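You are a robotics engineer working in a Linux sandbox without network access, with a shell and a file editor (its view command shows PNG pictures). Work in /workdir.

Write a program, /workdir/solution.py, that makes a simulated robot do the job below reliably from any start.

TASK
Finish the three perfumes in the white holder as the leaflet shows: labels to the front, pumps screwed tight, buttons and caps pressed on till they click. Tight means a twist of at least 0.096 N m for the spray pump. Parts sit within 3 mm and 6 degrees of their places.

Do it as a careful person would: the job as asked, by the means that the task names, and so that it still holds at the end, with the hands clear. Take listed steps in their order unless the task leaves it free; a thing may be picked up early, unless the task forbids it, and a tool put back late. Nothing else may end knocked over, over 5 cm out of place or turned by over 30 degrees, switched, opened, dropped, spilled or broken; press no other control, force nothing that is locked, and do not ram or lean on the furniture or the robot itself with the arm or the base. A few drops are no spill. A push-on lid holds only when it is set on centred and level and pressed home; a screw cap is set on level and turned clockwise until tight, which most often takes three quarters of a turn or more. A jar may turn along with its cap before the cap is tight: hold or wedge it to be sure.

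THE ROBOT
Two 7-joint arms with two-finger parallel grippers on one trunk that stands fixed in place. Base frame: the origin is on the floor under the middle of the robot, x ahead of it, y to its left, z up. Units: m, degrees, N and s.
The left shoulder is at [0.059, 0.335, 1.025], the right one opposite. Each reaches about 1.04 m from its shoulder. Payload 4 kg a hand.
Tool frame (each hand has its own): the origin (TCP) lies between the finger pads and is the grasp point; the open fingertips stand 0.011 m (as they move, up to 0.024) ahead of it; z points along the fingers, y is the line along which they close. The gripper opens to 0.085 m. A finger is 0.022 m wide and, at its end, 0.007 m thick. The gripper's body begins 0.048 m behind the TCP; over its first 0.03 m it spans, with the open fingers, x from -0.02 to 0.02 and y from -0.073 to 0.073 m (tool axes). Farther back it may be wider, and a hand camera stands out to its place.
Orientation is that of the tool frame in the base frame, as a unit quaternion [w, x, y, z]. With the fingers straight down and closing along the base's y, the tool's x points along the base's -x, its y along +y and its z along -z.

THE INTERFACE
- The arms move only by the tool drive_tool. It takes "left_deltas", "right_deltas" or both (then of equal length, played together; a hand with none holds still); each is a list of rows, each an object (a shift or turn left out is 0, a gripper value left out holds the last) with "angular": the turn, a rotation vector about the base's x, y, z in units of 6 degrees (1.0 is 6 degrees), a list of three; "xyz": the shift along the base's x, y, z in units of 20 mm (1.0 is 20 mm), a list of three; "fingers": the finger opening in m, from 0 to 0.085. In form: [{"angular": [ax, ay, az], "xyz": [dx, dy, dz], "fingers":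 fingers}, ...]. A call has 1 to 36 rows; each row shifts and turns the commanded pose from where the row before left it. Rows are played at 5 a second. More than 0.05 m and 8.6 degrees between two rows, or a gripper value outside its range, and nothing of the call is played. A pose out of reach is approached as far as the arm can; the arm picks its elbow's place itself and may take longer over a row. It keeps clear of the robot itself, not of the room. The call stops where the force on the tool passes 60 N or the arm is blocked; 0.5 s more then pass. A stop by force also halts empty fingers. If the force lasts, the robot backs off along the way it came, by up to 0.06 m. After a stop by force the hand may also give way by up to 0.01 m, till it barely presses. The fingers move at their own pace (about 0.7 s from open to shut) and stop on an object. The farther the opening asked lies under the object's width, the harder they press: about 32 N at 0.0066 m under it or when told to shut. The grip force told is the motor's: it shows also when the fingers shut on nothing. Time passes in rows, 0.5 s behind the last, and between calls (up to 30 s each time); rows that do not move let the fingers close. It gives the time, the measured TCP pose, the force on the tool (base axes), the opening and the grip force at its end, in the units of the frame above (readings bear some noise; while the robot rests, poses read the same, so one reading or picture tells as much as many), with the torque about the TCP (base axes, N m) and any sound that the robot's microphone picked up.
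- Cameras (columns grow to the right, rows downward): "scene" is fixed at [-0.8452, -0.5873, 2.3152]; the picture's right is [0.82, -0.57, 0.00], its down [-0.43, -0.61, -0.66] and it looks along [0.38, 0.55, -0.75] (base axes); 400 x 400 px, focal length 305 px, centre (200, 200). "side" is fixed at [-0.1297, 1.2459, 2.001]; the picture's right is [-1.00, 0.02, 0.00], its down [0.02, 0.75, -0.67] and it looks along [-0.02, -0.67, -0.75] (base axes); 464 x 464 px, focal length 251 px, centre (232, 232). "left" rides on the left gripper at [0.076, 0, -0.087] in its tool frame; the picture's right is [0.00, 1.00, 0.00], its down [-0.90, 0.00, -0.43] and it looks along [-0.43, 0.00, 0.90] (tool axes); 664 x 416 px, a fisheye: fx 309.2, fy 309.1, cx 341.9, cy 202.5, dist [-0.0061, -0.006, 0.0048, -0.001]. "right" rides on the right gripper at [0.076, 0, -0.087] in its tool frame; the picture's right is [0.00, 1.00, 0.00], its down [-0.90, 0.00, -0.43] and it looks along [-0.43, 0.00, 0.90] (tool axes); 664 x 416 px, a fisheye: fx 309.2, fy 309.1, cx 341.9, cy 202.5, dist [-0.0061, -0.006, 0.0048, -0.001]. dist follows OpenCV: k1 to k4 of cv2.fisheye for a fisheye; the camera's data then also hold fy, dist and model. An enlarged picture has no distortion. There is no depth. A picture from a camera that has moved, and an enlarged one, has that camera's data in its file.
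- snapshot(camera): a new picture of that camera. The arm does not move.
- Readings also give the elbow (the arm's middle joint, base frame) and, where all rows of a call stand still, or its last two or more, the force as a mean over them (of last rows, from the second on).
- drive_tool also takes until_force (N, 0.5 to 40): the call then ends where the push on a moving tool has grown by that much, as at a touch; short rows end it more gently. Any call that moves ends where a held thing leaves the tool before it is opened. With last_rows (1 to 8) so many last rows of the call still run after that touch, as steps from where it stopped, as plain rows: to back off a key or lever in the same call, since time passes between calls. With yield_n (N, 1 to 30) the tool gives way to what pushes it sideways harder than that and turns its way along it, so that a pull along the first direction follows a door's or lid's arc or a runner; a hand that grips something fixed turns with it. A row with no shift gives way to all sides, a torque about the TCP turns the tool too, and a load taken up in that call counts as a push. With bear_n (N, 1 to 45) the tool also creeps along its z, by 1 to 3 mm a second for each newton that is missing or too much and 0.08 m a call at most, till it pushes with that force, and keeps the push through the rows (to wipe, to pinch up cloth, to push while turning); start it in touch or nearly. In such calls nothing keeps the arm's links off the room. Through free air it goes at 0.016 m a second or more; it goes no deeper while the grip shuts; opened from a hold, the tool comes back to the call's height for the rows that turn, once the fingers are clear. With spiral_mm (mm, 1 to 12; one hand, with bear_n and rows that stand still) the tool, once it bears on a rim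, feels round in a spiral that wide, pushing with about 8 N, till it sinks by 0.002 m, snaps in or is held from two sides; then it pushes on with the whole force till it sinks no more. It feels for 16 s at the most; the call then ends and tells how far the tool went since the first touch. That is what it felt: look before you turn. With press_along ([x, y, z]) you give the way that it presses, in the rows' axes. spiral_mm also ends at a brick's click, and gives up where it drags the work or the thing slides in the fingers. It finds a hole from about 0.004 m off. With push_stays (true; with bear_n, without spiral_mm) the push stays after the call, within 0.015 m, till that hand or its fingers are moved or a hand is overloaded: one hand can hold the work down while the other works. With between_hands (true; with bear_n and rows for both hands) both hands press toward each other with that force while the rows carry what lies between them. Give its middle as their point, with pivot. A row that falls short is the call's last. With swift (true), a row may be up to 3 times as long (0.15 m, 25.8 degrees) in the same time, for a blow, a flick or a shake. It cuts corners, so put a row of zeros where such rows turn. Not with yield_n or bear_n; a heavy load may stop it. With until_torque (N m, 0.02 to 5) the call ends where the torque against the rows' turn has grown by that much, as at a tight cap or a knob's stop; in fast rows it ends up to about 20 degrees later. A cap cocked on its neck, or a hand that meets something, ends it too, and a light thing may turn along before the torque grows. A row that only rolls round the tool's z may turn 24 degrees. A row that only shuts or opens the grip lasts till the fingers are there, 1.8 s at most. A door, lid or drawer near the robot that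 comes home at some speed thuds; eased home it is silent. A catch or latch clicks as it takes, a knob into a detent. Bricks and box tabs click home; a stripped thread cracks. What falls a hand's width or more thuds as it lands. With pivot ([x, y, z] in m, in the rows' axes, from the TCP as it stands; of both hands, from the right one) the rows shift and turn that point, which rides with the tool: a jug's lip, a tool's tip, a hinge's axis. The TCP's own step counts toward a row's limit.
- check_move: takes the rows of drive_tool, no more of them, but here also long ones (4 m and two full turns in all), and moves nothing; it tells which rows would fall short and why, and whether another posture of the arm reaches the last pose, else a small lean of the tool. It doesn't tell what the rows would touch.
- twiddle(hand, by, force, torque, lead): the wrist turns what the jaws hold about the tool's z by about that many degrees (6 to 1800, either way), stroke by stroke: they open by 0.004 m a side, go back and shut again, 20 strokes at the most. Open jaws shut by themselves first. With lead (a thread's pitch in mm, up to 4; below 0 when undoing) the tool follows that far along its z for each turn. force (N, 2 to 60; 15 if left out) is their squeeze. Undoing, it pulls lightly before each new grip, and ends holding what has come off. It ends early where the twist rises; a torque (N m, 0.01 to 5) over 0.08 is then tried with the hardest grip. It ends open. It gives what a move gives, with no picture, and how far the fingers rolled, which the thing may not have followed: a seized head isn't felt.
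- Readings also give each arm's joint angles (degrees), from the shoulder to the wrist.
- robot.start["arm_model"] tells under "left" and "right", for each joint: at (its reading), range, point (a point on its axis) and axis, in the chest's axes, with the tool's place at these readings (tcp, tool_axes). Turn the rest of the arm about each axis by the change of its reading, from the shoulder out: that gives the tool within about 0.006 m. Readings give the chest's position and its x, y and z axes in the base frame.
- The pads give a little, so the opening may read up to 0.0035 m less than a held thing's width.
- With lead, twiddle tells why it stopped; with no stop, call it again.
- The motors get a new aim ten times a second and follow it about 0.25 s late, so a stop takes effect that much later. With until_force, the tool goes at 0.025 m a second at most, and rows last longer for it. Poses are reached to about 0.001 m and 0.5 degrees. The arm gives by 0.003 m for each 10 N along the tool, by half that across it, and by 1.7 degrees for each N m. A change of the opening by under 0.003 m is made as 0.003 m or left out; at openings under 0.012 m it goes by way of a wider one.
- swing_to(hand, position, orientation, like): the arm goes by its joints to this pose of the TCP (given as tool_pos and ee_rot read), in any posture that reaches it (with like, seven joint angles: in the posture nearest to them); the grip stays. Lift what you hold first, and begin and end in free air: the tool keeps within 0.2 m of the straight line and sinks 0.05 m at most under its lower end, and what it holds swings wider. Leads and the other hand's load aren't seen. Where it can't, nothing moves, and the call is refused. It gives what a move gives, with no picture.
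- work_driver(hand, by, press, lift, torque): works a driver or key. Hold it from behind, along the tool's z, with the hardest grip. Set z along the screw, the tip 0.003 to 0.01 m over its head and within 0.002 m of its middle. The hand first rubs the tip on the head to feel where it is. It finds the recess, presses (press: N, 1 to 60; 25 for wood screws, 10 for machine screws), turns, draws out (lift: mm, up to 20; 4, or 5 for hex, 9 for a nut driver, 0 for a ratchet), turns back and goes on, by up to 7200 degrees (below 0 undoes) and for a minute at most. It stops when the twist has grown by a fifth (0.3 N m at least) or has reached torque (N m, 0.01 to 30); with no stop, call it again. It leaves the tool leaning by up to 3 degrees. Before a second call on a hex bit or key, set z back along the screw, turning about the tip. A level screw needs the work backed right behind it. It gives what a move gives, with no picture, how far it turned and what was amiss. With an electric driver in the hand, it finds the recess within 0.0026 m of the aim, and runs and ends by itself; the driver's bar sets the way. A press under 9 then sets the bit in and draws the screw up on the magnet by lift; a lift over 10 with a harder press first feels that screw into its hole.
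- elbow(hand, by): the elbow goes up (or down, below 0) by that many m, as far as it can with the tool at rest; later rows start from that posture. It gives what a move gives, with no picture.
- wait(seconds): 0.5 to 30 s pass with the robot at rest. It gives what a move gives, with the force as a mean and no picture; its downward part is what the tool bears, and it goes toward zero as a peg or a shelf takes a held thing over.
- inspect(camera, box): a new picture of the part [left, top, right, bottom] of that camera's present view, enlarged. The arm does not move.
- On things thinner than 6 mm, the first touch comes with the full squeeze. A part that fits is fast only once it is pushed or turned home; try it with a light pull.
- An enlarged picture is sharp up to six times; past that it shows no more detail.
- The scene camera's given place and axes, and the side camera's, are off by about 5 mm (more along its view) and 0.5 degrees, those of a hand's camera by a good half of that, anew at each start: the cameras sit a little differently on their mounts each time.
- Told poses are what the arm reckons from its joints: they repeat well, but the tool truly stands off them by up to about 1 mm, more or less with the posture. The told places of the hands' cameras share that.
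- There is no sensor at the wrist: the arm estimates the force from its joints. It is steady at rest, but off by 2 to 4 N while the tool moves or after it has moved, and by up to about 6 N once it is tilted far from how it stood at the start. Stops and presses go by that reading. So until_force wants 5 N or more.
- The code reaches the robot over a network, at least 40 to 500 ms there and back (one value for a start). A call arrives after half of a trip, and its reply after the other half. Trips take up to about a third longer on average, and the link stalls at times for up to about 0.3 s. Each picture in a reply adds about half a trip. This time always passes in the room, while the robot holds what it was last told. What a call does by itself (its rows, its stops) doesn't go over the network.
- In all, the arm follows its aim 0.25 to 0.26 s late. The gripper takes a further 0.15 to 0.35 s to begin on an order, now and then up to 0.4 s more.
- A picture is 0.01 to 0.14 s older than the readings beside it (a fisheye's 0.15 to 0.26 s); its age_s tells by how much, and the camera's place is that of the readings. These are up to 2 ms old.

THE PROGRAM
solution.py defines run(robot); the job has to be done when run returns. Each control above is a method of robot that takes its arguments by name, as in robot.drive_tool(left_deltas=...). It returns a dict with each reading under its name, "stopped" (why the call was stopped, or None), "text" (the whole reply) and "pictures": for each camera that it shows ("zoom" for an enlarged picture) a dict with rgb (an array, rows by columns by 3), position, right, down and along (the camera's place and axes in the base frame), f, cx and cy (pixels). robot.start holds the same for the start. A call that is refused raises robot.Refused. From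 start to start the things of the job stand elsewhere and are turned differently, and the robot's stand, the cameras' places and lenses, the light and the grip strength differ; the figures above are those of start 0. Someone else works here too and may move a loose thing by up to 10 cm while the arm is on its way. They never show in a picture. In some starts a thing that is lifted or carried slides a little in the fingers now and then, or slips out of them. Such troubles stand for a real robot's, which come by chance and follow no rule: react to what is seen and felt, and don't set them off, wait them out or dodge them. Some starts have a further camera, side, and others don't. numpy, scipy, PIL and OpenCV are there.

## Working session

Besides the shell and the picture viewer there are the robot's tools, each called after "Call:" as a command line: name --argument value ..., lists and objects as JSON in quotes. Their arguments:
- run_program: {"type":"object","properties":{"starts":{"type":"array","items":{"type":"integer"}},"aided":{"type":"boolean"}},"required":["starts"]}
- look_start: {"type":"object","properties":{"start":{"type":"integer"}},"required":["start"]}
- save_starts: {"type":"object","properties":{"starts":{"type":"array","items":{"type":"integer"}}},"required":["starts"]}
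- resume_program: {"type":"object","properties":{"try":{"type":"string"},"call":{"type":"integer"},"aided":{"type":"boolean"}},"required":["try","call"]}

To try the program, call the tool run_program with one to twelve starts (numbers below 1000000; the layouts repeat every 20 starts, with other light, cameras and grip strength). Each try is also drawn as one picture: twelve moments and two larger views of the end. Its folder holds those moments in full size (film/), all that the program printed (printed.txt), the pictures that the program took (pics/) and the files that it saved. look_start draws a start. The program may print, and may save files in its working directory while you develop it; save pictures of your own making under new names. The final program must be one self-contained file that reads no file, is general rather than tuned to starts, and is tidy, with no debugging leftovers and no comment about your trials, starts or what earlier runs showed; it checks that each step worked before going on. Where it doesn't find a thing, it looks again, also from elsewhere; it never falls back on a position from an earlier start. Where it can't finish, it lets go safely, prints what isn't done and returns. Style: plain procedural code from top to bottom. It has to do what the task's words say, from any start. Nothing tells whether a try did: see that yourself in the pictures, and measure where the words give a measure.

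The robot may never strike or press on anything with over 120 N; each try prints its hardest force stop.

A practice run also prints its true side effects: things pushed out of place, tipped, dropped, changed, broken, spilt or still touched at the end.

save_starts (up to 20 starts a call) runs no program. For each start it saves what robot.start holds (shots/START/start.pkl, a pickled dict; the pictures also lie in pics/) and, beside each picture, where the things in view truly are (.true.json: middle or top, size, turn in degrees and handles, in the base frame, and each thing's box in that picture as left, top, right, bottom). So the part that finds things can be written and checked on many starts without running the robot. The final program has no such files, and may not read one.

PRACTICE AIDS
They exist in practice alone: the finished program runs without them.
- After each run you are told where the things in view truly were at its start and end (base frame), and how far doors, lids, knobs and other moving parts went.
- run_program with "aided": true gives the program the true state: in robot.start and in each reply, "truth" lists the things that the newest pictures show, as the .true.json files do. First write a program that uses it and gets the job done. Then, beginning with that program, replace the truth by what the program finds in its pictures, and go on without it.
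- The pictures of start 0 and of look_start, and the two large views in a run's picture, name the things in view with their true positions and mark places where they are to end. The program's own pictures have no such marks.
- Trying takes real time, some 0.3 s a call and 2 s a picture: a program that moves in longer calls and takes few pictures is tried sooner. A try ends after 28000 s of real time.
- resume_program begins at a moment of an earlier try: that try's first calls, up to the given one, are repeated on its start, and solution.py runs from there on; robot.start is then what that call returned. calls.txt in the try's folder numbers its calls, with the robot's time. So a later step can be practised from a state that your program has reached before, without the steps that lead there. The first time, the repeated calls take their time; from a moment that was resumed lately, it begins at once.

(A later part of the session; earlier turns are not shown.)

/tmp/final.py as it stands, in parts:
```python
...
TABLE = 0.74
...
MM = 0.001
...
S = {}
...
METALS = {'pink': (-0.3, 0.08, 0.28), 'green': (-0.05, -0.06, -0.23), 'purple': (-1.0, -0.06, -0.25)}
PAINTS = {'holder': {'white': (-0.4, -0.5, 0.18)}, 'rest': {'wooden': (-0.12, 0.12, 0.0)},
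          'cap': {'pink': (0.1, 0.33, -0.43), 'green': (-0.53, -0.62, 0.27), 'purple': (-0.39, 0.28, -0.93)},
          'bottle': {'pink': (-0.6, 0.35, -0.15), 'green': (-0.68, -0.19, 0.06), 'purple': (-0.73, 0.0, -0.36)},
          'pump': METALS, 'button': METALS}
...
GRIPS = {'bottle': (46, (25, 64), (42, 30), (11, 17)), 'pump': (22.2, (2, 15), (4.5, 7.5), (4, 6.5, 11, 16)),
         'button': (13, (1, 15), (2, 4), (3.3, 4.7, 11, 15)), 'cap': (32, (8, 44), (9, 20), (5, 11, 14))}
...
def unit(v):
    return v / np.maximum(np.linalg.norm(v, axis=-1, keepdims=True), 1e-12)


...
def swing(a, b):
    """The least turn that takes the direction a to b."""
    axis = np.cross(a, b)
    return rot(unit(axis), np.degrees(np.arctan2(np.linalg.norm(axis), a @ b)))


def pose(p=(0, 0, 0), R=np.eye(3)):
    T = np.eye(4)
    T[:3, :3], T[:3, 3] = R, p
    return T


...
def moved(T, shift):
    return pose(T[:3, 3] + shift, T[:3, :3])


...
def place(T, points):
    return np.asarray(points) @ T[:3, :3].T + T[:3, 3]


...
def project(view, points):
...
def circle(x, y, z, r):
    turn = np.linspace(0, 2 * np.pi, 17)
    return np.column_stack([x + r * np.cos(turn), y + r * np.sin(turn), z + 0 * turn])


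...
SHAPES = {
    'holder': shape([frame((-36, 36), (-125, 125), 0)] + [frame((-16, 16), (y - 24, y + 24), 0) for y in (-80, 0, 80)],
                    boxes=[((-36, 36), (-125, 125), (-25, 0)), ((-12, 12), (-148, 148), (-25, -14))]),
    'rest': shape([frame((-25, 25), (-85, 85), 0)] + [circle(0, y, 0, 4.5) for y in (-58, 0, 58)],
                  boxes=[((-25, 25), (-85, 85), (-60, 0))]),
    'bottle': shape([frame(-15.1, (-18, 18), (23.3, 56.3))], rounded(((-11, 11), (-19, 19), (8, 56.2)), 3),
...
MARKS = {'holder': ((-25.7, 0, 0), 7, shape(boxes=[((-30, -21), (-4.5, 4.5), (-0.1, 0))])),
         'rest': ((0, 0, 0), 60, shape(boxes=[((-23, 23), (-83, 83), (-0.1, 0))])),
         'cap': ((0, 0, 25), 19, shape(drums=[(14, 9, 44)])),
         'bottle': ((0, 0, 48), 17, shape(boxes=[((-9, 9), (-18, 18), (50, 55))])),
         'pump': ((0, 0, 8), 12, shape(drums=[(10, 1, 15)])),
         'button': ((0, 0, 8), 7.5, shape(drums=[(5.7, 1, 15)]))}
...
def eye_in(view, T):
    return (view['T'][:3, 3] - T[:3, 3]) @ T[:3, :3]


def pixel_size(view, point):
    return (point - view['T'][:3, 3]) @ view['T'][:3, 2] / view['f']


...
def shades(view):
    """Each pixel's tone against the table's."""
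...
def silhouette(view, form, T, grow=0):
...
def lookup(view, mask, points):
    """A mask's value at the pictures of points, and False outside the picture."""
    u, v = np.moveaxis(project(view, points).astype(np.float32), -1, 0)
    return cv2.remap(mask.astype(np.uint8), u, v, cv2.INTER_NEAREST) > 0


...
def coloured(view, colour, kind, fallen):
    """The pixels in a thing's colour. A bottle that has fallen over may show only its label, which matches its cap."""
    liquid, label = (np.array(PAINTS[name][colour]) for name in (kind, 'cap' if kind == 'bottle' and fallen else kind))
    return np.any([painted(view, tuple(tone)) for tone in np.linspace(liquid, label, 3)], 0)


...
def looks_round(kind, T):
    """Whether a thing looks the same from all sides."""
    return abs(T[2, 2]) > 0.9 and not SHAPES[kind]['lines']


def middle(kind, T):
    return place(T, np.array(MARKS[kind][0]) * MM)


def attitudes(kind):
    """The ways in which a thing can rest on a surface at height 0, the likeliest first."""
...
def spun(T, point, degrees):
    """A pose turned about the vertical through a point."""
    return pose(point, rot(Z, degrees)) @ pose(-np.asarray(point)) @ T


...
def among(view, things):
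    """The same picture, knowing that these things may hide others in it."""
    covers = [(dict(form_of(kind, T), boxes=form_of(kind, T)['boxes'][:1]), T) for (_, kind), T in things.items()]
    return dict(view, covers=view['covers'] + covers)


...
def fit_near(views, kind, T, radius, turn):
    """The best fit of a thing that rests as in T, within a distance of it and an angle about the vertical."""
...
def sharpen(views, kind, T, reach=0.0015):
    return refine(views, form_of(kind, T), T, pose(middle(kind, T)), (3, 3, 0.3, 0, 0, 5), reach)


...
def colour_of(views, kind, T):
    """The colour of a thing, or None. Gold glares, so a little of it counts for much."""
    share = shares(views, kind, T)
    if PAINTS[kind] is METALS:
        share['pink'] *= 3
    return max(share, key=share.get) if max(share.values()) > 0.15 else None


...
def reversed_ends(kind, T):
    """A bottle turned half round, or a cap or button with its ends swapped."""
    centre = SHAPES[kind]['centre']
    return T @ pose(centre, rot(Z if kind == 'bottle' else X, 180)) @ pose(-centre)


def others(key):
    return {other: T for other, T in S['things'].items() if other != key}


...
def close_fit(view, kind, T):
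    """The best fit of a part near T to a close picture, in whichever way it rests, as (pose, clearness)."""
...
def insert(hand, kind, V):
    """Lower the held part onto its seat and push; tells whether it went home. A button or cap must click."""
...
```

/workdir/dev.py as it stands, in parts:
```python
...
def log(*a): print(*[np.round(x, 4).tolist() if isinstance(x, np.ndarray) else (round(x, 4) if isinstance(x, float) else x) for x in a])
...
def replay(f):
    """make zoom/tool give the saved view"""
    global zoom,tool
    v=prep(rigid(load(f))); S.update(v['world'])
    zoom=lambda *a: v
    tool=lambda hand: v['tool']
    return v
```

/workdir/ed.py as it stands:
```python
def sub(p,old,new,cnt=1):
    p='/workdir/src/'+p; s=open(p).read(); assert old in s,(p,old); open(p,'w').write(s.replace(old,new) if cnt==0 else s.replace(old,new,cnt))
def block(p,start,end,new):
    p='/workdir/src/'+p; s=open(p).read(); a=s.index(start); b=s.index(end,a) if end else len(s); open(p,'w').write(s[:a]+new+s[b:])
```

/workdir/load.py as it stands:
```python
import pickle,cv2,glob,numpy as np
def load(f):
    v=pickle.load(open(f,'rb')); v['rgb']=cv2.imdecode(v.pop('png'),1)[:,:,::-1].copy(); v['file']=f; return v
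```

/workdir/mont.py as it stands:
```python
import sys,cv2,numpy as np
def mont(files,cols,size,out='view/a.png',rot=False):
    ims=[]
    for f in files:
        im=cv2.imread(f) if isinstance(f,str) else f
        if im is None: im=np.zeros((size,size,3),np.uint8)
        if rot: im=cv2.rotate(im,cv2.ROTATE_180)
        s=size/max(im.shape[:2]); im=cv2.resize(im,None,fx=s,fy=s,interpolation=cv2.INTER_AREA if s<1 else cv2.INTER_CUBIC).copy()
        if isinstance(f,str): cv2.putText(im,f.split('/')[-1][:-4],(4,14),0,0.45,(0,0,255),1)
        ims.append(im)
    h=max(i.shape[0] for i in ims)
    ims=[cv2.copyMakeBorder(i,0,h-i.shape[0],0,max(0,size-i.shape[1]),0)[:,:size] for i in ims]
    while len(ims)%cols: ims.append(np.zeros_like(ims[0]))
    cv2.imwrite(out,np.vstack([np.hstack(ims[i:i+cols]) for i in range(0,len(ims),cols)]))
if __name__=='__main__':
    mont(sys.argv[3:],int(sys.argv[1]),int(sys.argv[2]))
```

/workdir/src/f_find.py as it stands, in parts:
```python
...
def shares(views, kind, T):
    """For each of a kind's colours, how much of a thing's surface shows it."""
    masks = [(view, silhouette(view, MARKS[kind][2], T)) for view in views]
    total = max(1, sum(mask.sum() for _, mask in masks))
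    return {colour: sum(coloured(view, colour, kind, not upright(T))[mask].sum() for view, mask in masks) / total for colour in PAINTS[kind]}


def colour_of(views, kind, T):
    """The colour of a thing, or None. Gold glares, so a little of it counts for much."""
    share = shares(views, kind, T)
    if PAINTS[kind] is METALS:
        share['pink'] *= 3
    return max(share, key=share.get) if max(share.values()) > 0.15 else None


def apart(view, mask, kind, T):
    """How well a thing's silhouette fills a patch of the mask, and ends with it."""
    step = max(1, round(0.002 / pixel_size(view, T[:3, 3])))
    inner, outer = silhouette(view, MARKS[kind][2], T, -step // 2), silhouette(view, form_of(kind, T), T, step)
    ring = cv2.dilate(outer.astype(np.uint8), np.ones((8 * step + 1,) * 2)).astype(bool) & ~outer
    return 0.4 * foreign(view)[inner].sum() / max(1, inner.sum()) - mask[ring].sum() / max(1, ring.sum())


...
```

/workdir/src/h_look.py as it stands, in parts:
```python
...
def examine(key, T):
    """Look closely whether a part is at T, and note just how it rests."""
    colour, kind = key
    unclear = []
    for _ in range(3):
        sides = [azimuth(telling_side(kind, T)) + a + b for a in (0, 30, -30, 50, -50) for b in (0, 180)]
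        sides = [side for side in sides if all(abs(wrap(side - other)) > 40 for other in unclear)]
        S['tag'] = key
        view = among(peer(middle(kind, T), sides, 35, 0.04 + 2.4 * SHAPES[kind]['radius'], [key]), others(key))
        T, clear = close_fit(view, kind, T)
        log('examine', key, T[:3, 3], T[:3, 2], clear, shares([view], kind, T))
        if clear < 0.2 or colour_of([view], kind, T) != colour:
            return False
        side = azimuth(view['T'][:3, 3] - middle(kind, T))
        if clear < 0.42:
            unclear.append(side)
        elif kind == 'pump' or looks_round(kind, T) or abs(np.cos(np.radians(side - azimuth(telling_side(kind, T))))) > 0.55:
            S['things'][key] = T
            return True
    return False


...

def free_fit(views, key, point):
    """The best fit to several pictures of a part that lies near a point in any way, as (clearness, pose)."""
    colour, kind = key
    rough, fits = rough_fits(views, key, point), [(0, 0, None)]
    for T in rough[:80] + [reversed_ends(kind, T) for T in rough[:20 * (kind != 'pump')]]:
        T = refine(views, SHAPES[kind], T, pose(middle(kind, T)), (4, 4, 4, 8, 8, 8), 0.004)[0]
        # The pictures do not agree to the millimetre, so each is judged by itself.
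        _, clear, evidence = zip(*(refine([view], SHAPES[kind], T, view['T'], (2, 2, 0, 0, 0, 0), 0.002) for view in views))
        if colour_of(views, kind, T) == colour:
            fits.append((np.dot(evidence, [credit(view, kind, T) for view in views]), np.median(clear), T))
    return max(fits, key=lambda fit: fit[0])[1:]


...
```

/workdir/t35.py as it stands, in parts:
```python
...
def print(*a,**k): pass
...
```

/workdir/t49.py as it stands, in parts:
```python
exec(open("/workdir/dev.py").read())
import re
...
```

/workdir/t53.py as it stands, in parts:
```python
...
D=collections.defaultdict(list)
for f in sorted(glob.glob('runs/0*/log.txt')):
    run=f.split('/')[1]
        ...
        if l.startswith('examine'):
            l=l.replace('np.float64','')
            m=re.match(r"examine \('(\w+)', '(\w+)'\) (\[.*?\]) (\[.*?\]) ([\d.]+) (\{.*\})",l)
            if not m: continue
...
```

```bash
cd /workdir && cat > t54.py <<'EOF'
# collect examine views with their fitted poses
exec(open("/workdir/dev.py").read())
import re
out=[]
for f in sorted(glob.glob('runs/0*/log.txt')):
    run=f.split('/')[1]
    if int(run[:3])<25: continue
    z=0
    for l in open(f):
        if l.startswith('  zoom'): z=int(l.split()[1])
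        if l.startswith('examine'):
            l=l.replace('np.float64','')
            m=re.match(r"examine \('(\w+)', '(\w+)'\) (\[.*?\]) (\[.*?\]) ([\d.]+) (\{.*\})",l)
            if not m: continue
            c,k,p,a,cl,sh=m.groups()
            if float(cl)>0.4 and k!='bottle' and os.path.exists(f'runs/{run}/v{z:03d}.pkl'):
                out.append(dict(run=run,z=z,key=(c,k),T=pose(eval(p),swing(Z,unit(np.array(eval(a))+[1e-6,0,0]))),clear=float(cl),share=eval(sh)))
pickle.dump(out,open('/tmp/exam.pkl','wb')); print(len(out),collections.Counter(o['key'] for o in out))
for o in out:
    if o['key'][1]=='cap' or o['key'][0]=='pink': continue
    v=replay(f"runs/{o['run']}/v{o['z']:03d}.pkl"); k=o['key'][1]; L=shades(v)[...,0]
    o['a']=np.percentile(L[silhouette(v,MARKS[k][2],o['T'])],[10,25,50,75,90])
    o['b']=np.percentile(L[silhouette(v,SHAPES['collar' if k=='pump' else k],o['T'],-2)],[10,25,50,75,90])
pickle.dump(out,open('/tmp/exam.pkl','wb'))
for k in ('pump','button'):
    L=[o for o in out if o['key'][1]==k and 'a' in o and o['clear']>0.45]
    for name in 'ab':
        for j in range(5):
            x=np.sort([o[name][j] for o in L]); g=np.diff(x); n=np.argmax(g[10:-10])+10
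            print(k,name,j,'gap %.2f..%.2f'%(x[n],x[n+1]),'below',n+1,'of',len(x))
EOF
time python t54.py
```

```text
931 Counter({('green', 'pump'): 145, ('pink', 'pump'): 143, ('purple', 'pump'): 113, ('purple', 'button'): 110, ('green', 'cap'): 92, ('green', 'button'): 87, ('pink', 'cap'): 84, ('purple', 'cap'): 80, ('pink', 'button'): 77})
pump a 0 gap -1.23..-0.94 below 112 of 250
pump a 1 gap -1.18..-0.73 below 110 of 250
pump a 2 gap -0.85..-0.52 below 110 of 250
pump a 3 gap -0.46..-0.29 below 110 of 250
pump a 4 gap -0.28..-0.07 below 83 of 250
pump b 0 gap -1.24..-0.88 below 112 of 250
pump b 1 gap -0.97..-0.63 below 111 of 250
pump b 2 gap -0.88..-0.48 below 110 of 250
pump b 3 gap -0.54..-0.30 below 110 of 250
pump b 4 gap -0.36..-0.22 below 81 of 250
button a 0 gap -1.18..-0.96 below 81 of 182
button a 1 gap -1.11..-0.94 below 81 of 182
button a 2 gap -0.67..-0.49 below 87 of 182
button a 3 gap -0.30..-0.21 below 95 of 182
button a 4 gap -0.04..0.02 below 97 of 182
button b 0 gap -1.18..-0.97 below 81 of 182
button b 1 gap -1.11..-0.94 below 81 of 182
button b 2 gap -0.67..-0.50 below 87 of 182
button b 3 gap -0.38..-0.29 below 94 of 182
button b 4 gap -0.22..-0.17 below 89 of 182
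real	0m14.255s
user	0m14.043s
sys	0m0.365s
```

```bash
cd /workdir && cat > t55.py <<'EOF'
exec(open("/workdir/dev.py").read())
out=pickle.load(open('/tmp/exam.pkl','rb')); ims=[]
for k,lo,hi in (('pump',-1.12,-0.36),('button',-1.2,-0.42)):
    L=sorted([o for o in out if o['key'][1]==k and 'a' in o and lo<o['b'][2]<hi],key=lambda o:o['b'][2])
    if len(L)>20: L=L[:6]+L[6:-4:max(1,(len(L)-10)//10)][:10]+L[-4:]
    for o in L:
        v=replay(f"runs/{o['run']}/v{o['z']:03d}.pkl"); p=middle(k,o['T']); c=project(v,p).astype(int); h=int((0.024 if k=='pump' else 0.015)/pixel_size(v,p))
        im=cv2.resize(v['rgb'][max(0,c[1]-h):c[1]+h,max(0,c[0]-h):c[0]+h,::-1],(200,200))
        cv2.putText(im,'%s %.2f %.2f'%(o['key'][0][:2],o['b'][2],o['b'][1]),(3,16),0,0.55,(0,0,255),2); cv2.putText(im,'%s#%d c%.2f'%(o['run'][9:],o['z'],o['clear']),(3,194),0,0.5,(0,0,255),2); ims.append(im)
mont(ims,8,200)
EOF
python t55.py
```

```text
(no output)
```

View /workdir/view/a.png

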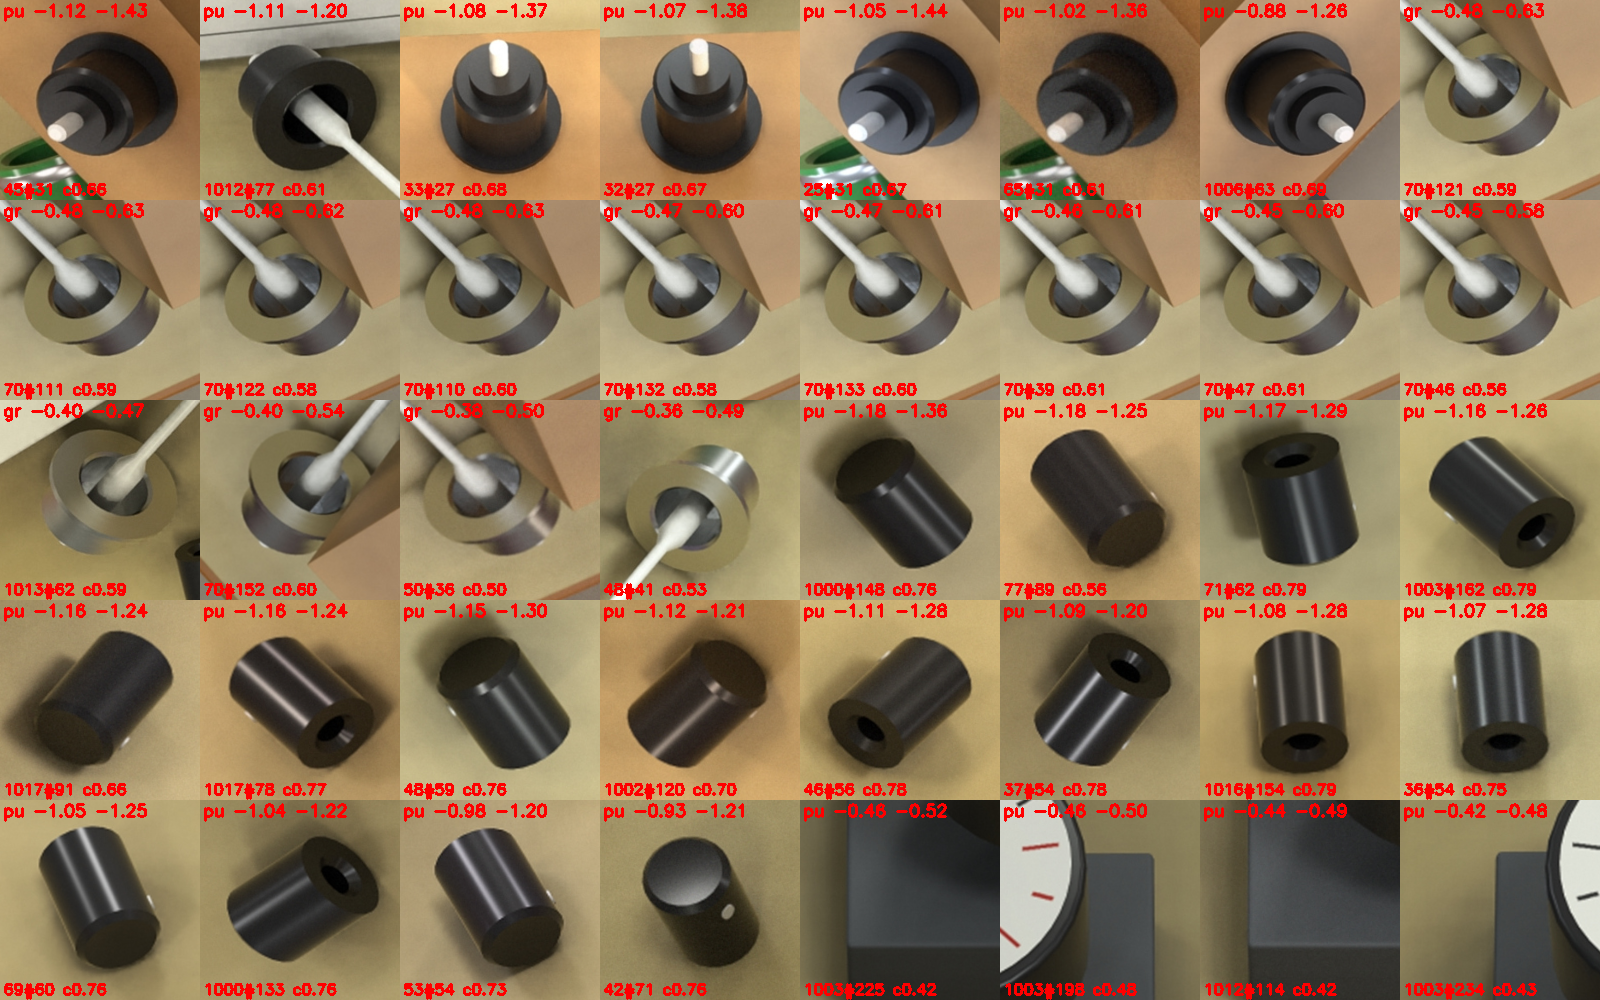

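```bash
cd /workdir && cat > t56.py <<'EOF'
exec(open("/workdir/dev.py").read())
out=pickle.load(open('/tmp/exam.pkl','rb')); res=[]
def band(v,T,colour):
    eye=eye_in(v,T); a=np.arctan2(eye[1],eye[0])+np.linspace(-1,1,21)
    m=coloured(v,colour,'cap',False)
    return [lookup(v,m,place(T,np.array([[(16.1*np.cos(t),16.1*np.sin(t),z) for t in a] for z in zs])*MM)).mean() for zs in ((3,4,5),(41,42,43))]
for o in out:
    c,k=o['key']
    if k not in('cap','button') or o['clear']<0.42: continue
    v=replay(f"runs/{o['run']}/v{o['z']:03d}.pkl"); v=among(v,others(o['key']))
    if colour_of([v],k,o['T'])!=c: continue
    A=sharpen([v],k,o['T']); B=sharpen([v],k,fit_near([v],k,reversed_ends(k,A[0]),0.003,10)[1])
    r=dict(o,A=A,B=B,foot=unit(eye_in(v,A[0]))[2])
    if k=='cap': r['band']=band(v,A[0],c),band(v,B[0],c)
    res.append(r)
pickle.dump(res,open('/tmp/ends.pkl','wb'))
for k in ('cap','button'):
    L=sorted([r for r in res if r['key'][1]==k],key=lambda r:r['A'][2]/max(r['B'][2],1e-3))
    print(k,len(L),np.percentile([r['A'][2]/max(r['B'][2],1e-3) for r in L],[0,2,10,50,90]).round(2))
    for r in L[:12]: print('  ',r['run'],r['z'],r['key'][0],'foot %.1f'%r['foot'],'A %.2f %.0f B %.2f %.0f'%(r['A'][1],1000*r['A'][2],r['B'][1],1000*r['B'][2]),np.round(r.get('band',0),2).tolist())
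L=[r for r in res if 'band' in r]
d=np.array([[b[1]-b[0] for b in r['band']] for r in L]); print(np.percentile(d,[0,1,2,10,50,90,98,99,100],axis=0).round(2).T)
for i in np.argsort(d[:,0]-d[:,1])[:6]: print(L[i]['run'],L[i]['z'],L[i]['key'],np.round(L[i]['band'],2).tolist())
EOF
time python t56.py
```

```text
cap 256 [0.39 1.87 2.18 2.38 3.35]
   033_start74 110 green foot -0.5 A 0.42 56 B 0.65 144 [[0.92, 0.3], [0.0, 0.87]]
   033_start74 126 green foot -0.8 A 0.59 127 B 0.47 75 [[0.0, 0.3], [0.46, 0.27]]
   033_start74 131 green foot -0.8 A 0.65 152 B 0.50 88 [[0.0, 0.08], [0.22, 0.17]]
   033_start74 130 green foot -0.8 A 0.65 149 B 0.49 84 [[0.0, 0.03], [0.19, 0.17]]
   033_start74 127 green foot -0.8 A 0.65 152 B 0.49 83 [[0.0, 0.14], [0.32, 0.24]]
   027_start41 101 purple foot 0.6 A 0.70 130 B 0.51 70 [[0.0, 0.9], [1.0, 0.46]]
   031_start1000 164 purple foot 0.6 A 0.61 130 B 0.44 65 [[0.0, 1.0], [1.0, 0.54]]
   033_start72 90 green foot -0.5 A 0.77 214 B 0.55 105 [[0.0, 0.92], [0.9, 0.35]]
   026_start49 81 green foot -0.5 A 0.66 163 B 0.49 79 [[0.0, 0.84], [0.87, 0.27]]
   026_start35 84 green foot -0.5 A 0.73 194 B 0.52 93 [[0.0, 0.84], [0.86, 0.3]]
   027_start64 96 green foot -0.5 A 0.74 198 B 0.53 94 [[0.0, 1.0], [0.95, 0.32]]
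   031_start1012 183 green foot 0.6 A 0.71 171 B 0.48 81 [[0.0, 0.95], [0.95, 0.35]]
button 251 [0.76 1.14 1.21 1.33 2.35]
   026_start35 73 pink foot 0.0 A 0.65 43 B 0.75 56 0
   033_start77 89 purple foot 0.7 A 0.56 36 B 0.57 37 0
   030_start63 67 green foot 0.0 A 0.47 20 B 0.45 20 0
   025_start23 66 green foot 0.0 A 0.55 28 B 0.51 25 0
   030_start48 65 green foot 0.1 A 0.58 33 B 0.55 30 0
   027_start43 74 green foot 0.0 A 0.59 37 B 0.56 33 0
   033_start68 68 green foot -0.0 A 0.49 24 B 0.48 21 0
   031_start1000 148 purple foot 0.6 A 0.75 60 B 0.68 52 0
   026_start39 58 purple foot 0.6 A 0.70 54 B 0.64 46 0
   033_start72 57 purple foot 0.6 A 0.73 56 B 0.66 48 0
   031_start1008 123 purple foot 0.6 A 0.76 60 B 0.67 51 0
   031_start1017 91 purple foot 0.6 A 0.67 49 B 0.60 42 0
[[-0.62  0.11  0.24  0.83  0.95  1.    1.    1.    1.  ]
 [-1.   -1.   -1.   -0.91 -0.57 -0.37 -0.16 -0.07  0.87]]
033_start74 110 ('green', 'cap') [[0.92, 0.3], [0.0, 0.87]]
033_start74 130 ('green', 'cap') [[0.0, 0.03], [0.19, 0.17]]
033_start74 131 ('green', 'cap') [[0.0, 0.08], [0.22, 0.17]]
033_start74 127 ('green', 'cap') [[0.0, 0.14], [0.32, 0.24]]
033_start74 129 ('green', 'cap') [[0.0, 0.24], [0.38, 0.22]]
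033_start74 128 ('green', 'cap') [[0.0, 0.24], [0.37, 0.21]]
real	2m51.309s
user	2m34.111s
sys	0m6.045s
```

```bash
cd /workdir && cat > t57.py <<'EOF'
exec(open("/workdir/dev.py").read())
v=replay('runs/033_start74/v110.pkl'); key=('green','cap'); kind='cap'; T=S['things'][key]; view=among(v,others(key)); print(T.round(3))
rests = [moved(A, [*middle(kind, T)[:2], TABLE]) for A in attitudes(kind)]
print([abs(T - A)[2, 2:] for A in rests])
guesses = [spun(A, middle(kind, A), turn) for A in rests for turn in range(0, 1 if looks_round(kind, A) else 360, 90)]
for g in guesses:
    e,N=fit_near([view], kind, g, 0.009, 45); F=sharpen([view],kind,N)
    print(g[:3,2].round(2),middle(kind,g).round(4),'->',round(e*1000),middle(kind,F[0]).round(4),F[0][:3,2].round(2),np.round(F[1:],3))
print(close_fit(view,kind,T))
res=pickle.load(open('/tmp/ends.pkl','rb')); D=collections.defaultdict(list)
def hole(v,T):
    L=shades(v)[...,0]; eye=unit(eye_in(v,T))
    f=lambda r: map_coordinates(L,project(v,place(T,np.vstack([circle(0,0,0,x)[1:] for x in r])*MM)).T[::-1],order=1)
    return np.median(f((4.5,5.3)))-np.percentile(f((0.7,1.4,2.1)),25)
for r in res:
    if r['key'][1]!='button' or abs(r['foot'])<0.3: continue
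    v=replay(f"runs/{r['run']}/v{r['z']:03d}.pkl")
    if r['foot']<0: D[r['key'][0],'foot'].append((hole(v,r['A'][0]),r['run'],r['z'],r['A'][2]/r['B'][2]))
    else: D[r['key'][0],'top'].append((hole(v,r['B'][0]),r['run'],r['z'],r['A'][2]/r['B'][2]))
for k,L in sorted(D.items()):
    L.sort(); print(k,len(L),np.percentile([x[0] for x in L],[0,5,50,95,100]).round(2),np.percentile([x[3] for x in L],[0,5,50]).round(2),[x[1:3] for x in (L[:2] if k[1]=='foot' else L[-2:])])
EOF
time python t57.py
```

```text
[[ 0.407 -0.914 -0.     0.562]
 [ 0.     0.    -1.    -0.029]
 [ 0.914  0.407  0.     0.756]
 [ 0.     0.     0.     1.   ]]
[array([5.66327715e-18, 1.11022302e-16]), array([1.   , 0.016]), array([1.  , 0.03])]
[-1.  0.  0.] [ 0.562 -0.054  0.756] -> -9 [ 0.5552 -0.0471  0.756 ] [-1.    0.05  0.  ] [ 0.147 -0.047]
[-0. -1.  0.] [ 0.562 -0.054  0.756] -> 47 [ 0.5526 -0.0561  0.756 ] [ 0.23 -0.97  0.  ] [ 0.197 -0.041]
[ 1. -0.  0.] [ 0.562 -0.054  0.756] -> -2 [ 0.5595 -0.0637  0.756 ] [1.   0.09 0.  ] [ 0.112 -0.051]
[0. 1. 0.] [ 0.562 -0.054  0.756] -> 23 [ 0.5538 -0.0516  0.756 ] [0.24 0.97 0.  ] [ 0.165 -0.06 ]
[0. 0. 1.] [ 0.562 -0.054  0.765] -> 21 [ 0.5518 -0.0596  0.765 ] [0. 0. 1.] [ 0.163 -0.058]
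[ 0.  0. -1.] [ 0.562 -0.054  0.761] -> 14 [ 0.5518 -0.0576  0.761 ] [ 0.  0. -1.] [ 0.148 -0.063]
(array([[-7.90480350e-20,  9.99999937e-01, -3.56000701e-04,
         5.48543105e-01],
       [ 2.22044591e-16,  3.56000701e-04,  9.99999937e-01,
        -7.28488981e-02],
       [ 1.00000000e+00,  2.71926215e-32, -2.22044605e-16,
         7.55963980e-01],
       [ 0.00000000e+00,  0.00000000e+00,  0.00000000e+00,
         1.00000000e+00]]), np.float64(0.42157670452546464))
('green', 'foot') 28 [0.66 0.71 0.85 0.93 0.96] [1.39 1.46 1.58] [('032_start2010', 16), ('027_start42', 77)]
('green', 'top') 41 [-0.3  -0.28 -0.    0.09  0.14] [1.23 1.27 1.55] [('026_start35', 67), ('033_start75', 72)]
('pink', 'foot') 31 [0.96 1.   1.14 1.24 1.27] [1.24 1.26 1.31] [('026_start35', 78), ('033_start75', 82)]
('pink', 'top') 45 [-0.3  -0.28 -0.01  0.11  0.19] [1.2  1.21 1.52] [('030_start62', 85), ('027_start42', 83)]
('purple', 'foot') 36 [0.77 0.89 1.05 1.23 1.29] [1.2  1.23 1.29] [('030_start65', 67), ('027_start45', 72)]
('purple', 'top') 45 [-0.28 -0.26  0.03  0.08  0.1 ] [1.   1.16 1.22] [('030_start57', 74), ('031_start1008', 123)]
real	0m15.154s
user	0m11.614s
sys	0m0.479s
```

```bash
cd /workdir && cp -r src src_b8 && cat > /tmp/e1.py <<'EOF'
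import sys; sys.path.insert(0,'/workdir')
from ed import *
block('h_look.py', "def credit(view, kind, T):", "def close_fit(", '''def light_at(view, T, points):
    """How bright a picture is at points of a thing (mm, in its frame)."""
    return map_coordinates(shades(view)[..., 0], project(view, place(T, points * MM)).T[::-1], order=1).T


def credit(view, kind, T):
    """A factor on the evidence for a fit: a label that faces the camera must show its name, a foot its dark hole."""
    eye = unit(eye_in(view, T))
    if kind == 'bottle' and eye[0] < -0.2:
        y, z = np.meshgrid(np.arange(-14, 14.1, 0.5), np.r_[39:46:0.5, 48:52:0.5])
        bands = np.split(light_at(view, T, np.dstack([0 * y - 15.1, y, z])), [14])
        name, blank = (np.percentile(abs(np.diff(band)), 70) for band in bands)
        return np.clip((name - blank) / 0.012, 0.6, 1.6)
    if kind in ('button', 'cap') and eye[2] < -0.3:
        hole, rim = (light_at(view, T, circle(0, 0, 0, share * GRIPS[kind][0] / 2)) for share in (0.25, 0.85))
        return np.clip((np.median(rim) - np.percentile(hole, 25)) / 0.3, 0.6, 1.6)
    return 1.0


''')
EOF
cat ed.py; python /tmp/e1.py; sed -n '/^def light_at/,/^def telling/p' src/h_look.py
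cat > t58.py <<'EOF'
exec(open("/workdir/dev.py").read())
res=pickle.load(open('/tmp/ends.pkl','rb')); D=collections.defaultdict(list)
def hole(v,kind,T):
    hole, rim = (light_at(v, T, circle(0, 0, 0, share * GRIPS[kind][0] / 2)) for share in (0.25, 0.85))
    return np.median(rim) - np.percentile(hole, 25)
for r in res:
    if abs(r['foot'])<0.3: continue
    v=replay(f"runs/{r['run']}/v{r['z']:03d}.pkl")
    D[r['key'][::-1],'foot' if r['foot']<0 else 'top'].append((hole(v,r['key'][1],r['A' if r['foot']<0 else 'B'][0]),r['run'],r['z']))
for k,L in sorted(D.items()):
    L.sort(); print(k,len(L),np.percentile([x[0] for x in L],[0,5,50,95,100]).round(2),[(round(x[0],2),*x[1:3]) for x in (L[:2] if k[1]=='foot' else L[-2:])])
EOF
python t58.py
```

```text
def sub(p,old,new,cnt=1):
    p='/workdir/src/'+p; s=open(p).read(); assert old in s,(p,old); open(p,'w').write(s.replace(old,new) if cnt==0 else s.replace(old,new,cnt))
def block(p,start,end,new):
    p='/workdir/src/'+p; s=open(p).read(); a=s.index(start); b=s.index(end,a) if end else len(s); open(p,'w').write(s[:a]+new+s[b:])
def light_at(view, T, points):
    """How bright a picture is at points of a thing (mm, in its frame)."""
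    return map_coordinates(shades(view)[..., 0], project(view, place(T, points * MM)).T[::-1], order=1).T


def credit(view, kind, T):
    """A factor on the evidence for a fit: a label that faces the camera must show its name, a foot its dark hole."""
    eye = unit(eye_in(view, T))
    if kind == 'bottle' and eye[0] < -0.2:
        y, z = np.meshgrid(np.arange(-14, 14.1, 0.5), np.r_[39:46:0.5, 48:52:0.5])
        bands = np.split(light_at(view, T, np.dstack([0 * y - 15.1, y, z])), [14])
        name, blank = (np.percentile(abs(np.diff(band)), 70) for band in bands)
        return np.clip((name - blank) / 0.012, 0.6, 1.6)
    if kind in ('button', 'cap') and eye[2] < -0.3:
        hole, rim = (light_at(view, T, circle(0, 0, 0, share * GRIPS[kind][0] / 2)) for share in (0.25, 0.85))
        return np.clip((np.median(rim) - np.percentile(hole, 25)) / 0.3, 0.6, 1.6)
    return 1.0


def close_fit(view, kind, T):
    """The best fit of a part near T to a close picture, in whichever way it rests, as (pose, clearness)."""
    rests = [moved(A, [*middle(kind, T)[:2], TABLE]) for A in attitudes(kind)]
    if not any((abs(T - A)[2, 2:] < (0.05, 0.002)).all() for A in rests):
        rests = [T]
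    guesses = [spun(A, middle(kind, A), turn) for A in rests for turn in range(0, 1 if looks_round(kind, A) else 360, 90)]
    fits = [sharpen([view], kind, fit_near([view], kind, guess, 0.009, 45)[1]) for guess in guesses]
    if kind != 'pump':
        guess = reversed_ends(kind, max(fits, key=lambda fit: fit[2])[0])
        fits.append(sharpen([view], kind, fit_near([view], kind, guess, 0.003, 10)[1]))
    return max(fits, key=lambda fit: fit[2] * credit(view, kind, fit[0]))[:2]


def telling_side(kind, T):
(('button', 'green'), 'foot') 28 [0.74 0.75 0.89 0.94 1.  ] [(np.float32(0.74), '032_start2010', 16), (np.float32(0.74), '025_start22', 84)]
(('button', 'green'), 'top') 41 [-0.42 -0.41 -0.    0.27  0.33] [(np.float32(0.31), '026_start35', 67), (np.float32(0.33), '033_start75', 72)]
(('button', 'pink'), 'foot') 31 [0.99 1.01 1.16 1.27 1.31] [(np.float32(0.99), '026_start35', 78), (np.float32(1.0), '033_start75', 78)]
(('button', 'pink'), 'top') 45 [-0.46 -0.4  -0.01  0.15  0.24] [(np.float32(0.16), '031_start1000', 128), (np.float32(0.24), '027_start42', 83)]
(('button', 'purple'), 'foot') 36 [0.81 0.91 1.07 1.22 1.3 ] [(np.float32(0.81), '030_start65', 67), (np.float32(0.85), '027_start45', 72)]
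(('button', 'purple'), 'top') 45 [-0.36 -0.33  0.04  0.1   0.15] [(np.float32(0.14), '030_start48', 59), (np.float32(0.15), '031_start1008', 123)]
(('cap', 'green'), 'foot') 45 [0.01 0.52 0.94 1.34 1.54] [(np.float32(0.01), '033_start70', 183), (np.float32(0.03), '033_start74', 110)]
(('cap', 'green'), 'top') 47 [-0.05 -0.    0.06  0.2   0.27] [(np.float32(0.26), '027_start51', 92), (np.float32(0.27), '033_start71', 96)]
(('cap', 'pink'), 'foot') 49 [0.32 0.38 0.57 0.78 0.88] [(np.float32(0.32), '031_start1008', 154), (np.float32(0.37), '031_start1008', 161)]
(('cap', 'pink'), 'top') 35 [-0.01  0.01  0.08  0.19  0.21] [(np.float32(0.2), '026_start46', 86), (np.float32(0.21), '027_start66', 94)]
(('cap', 'purple'), 'foot') 42 [0.44 0.53 0.7  0.96 1.19] [(np.float32(0.44), '033_start78', 94), (np.float32(0.51), '033_start78', 80)]
(('cap', 'purple'), 'top') 38 [-0.    0.01  0.05  0.32  0.34] [(np.float32(0.34), '033_start69', 78), (np.float32(0.34), '026_start49', 75)]
```

```bash
cd /workdir && cat > /tmp/e2.py <<'EOF'
import sys; sys.path.insert(0,'/workdir')
from ed import *
sub('h_look.py', "np.percentile(hole, 25)) / 0.3, 0.6, 1.6)", "np.percentile(hole, 25)) / 0.4, 0.6, 1.6)")
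sub('h_look.py', """        T, clear = close_fit(view, kind, T)
        log('examine'""", """        expected, (T, clear) = middle(kind, T), close_fit(view, kind, T)
        if np.linalg.norm(middle(kind, T) - expected) > 0.005:
            T, clear = close_fit(view, kind, T)
        log('examine'""")
block('f_find.py', "def colour_of(views, kind, T):", "def apart(", '''def colour_of(views, kind, T):
    """The colour of a thing, or None. Gold glares, so a little of it counts for much; silver mirrors dark things, but only in part."""
    share = shares(views, kind, T)
    if PAINTS[kind] is METALS and max(share.values()) > 0:
        dark = np.median(np.hstack([shades(view)[silhouette(view, MARKS[kind][2], T), 0] for view in views])) < -0.68
        share = {'pink': 3 * share['pink'], 'purple' if dark else 'green': max(share['green'], share['purple'])}
    return max(share, key=share.get) if max(share.values()) > 0.15 else None


''')
sub('h_look.py', '''def free_fit(views, key, point):''', '''def buried(key, T):
    """Whether the axis of a pump, button or cap would run through the holder, the pump rest or a bottle."""
    axis = place(T, np.linspace(0 * Z, SHAPES[key[1]]['corners'][:, 2].max() * Z, 8))
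    offsets = [place(np.linalg.inv(where), axis)[:, None, :, None] - SHAPES[kind]['boxes'] for (_, kind), where in others(key).items()]
    return key[1] != 'bottle' and any((offset.prod(-1) < 0).all(-1).any() for offset in offsets)


def free_fit(views, key, point):''')
sub('h_look.py', "        if colour_of(views, kind, T) == colour:\n            fits.append", "        if colour_of(views, kind, T) == colour and not buried(key, T):\n            fits.append")
EOF
python /tmp/e2.py; grep -n "zoom 18[2-5]" -A1 runs/033_start70/log.txt | grep -v "^.*    [lr] " | cut -c1-200; python vw.py 033_start70 3 400 183 184 185; cat t8.py
```

```text
1006:  zoom 182 right ('held', ('purple', 'cap'))
1007-in hand ('purple', 'cap') [-0.1, 0.2, 0.5] [0.2, 0.0, -0.1] 0.83 first 0.83 [135, 29, -4, 20, 68, 133, 52, 34, 14, 5, -30, -3]
--
1017:  zoom 183 right ('green', 'cap')
1018-examine ('green', 'cap') [0.5407, -0.419, 0.756] [-0.9979, 0.0654, 0.0] 0.6743 {'pink': np.float64(0.0), 'green': np.float64(0.44569836490023357), 'purple': np.float64(0.0)}
--
1024:  zoom 184 right ('sight', ('green', 'cap'))
1025-sight ('green', 'cap') [0.5408, -0.4192, 0.756] [0.1, -0.1, -0.0] 0.7436 183
--
1030:  zoom 185 right ('sight', ('green', 'cap'))
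1031-sight ('green', 'cap') [0.5407, -0.4195, 0.756] [-0.2, -0.3, 0.1] 0.7492 189
from data import *
import time
ims=[]
for s in [int(a) for a in sys.argv[1:]]:
    vs=setup(s); things={}; t=time.time()
    wanted = [(colour, kind) for kind in PAINTS for colour in PAINTS[kind]]
    identify(vs,things); n=len(things); miss=[]
    for key in wanted:
        if key not in things:
            tr=[U for k,Us in true_poses(s) for U in Us if k.replace('collar','pump')==key[1]]
            L=leads(vs,key,things); r=[i for i,T in enumerate(L) if min(np.linalg.norm(middle(key[1],U)-middle(key[1],T)) for U in tr)<0.009]
            miss.append((key,r[:2]))
            if r: things[key]=L[r[0]]
    map_clutter(vs,things); S['things']=things; t1=time.time(); maps=skylines(); t2=time.time()
    bad=[]
    for (c,kind),T in things.items():
        tr=[U for k,Us in true_poses(s) for U in Us if k.replace('collar','pump')==kind]
        if tr:
            d=min(np.linalg.norm(middle(kind,U)-middle(kind,T)) for U in tr)*1000
            if d>5: bad.append((c,kind,round(d)))
    print(s,n,len(things),'%.0fs %.2fs'%(t1-t,t2-t1),bad,miss)
    pickle.dump({k:S[k] for k in('things','clutter','edges','hue')},open(f'/tmp/world{s}.pkl','wb'))
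    im=cv2.applyColorMap(np.clip(np.sqrt(maps[0])*15,0,255).astype(np.uint8),cv2.COLORMAP_TURBO)[100:750,250:][::-1,::-1]
    im=np.ascontiguousarray(im)
    for (c,kind),T in things.items():
        i,j=cell(middle(kind,T)); cv2.putText(im,c[:2],(int(im.shape[1]-(j-250))+10,int(750-i)-10),0,0.7,(255,255,255),2)
    cv2.imwrite(f'/tmp/map{s}.png',im)
```

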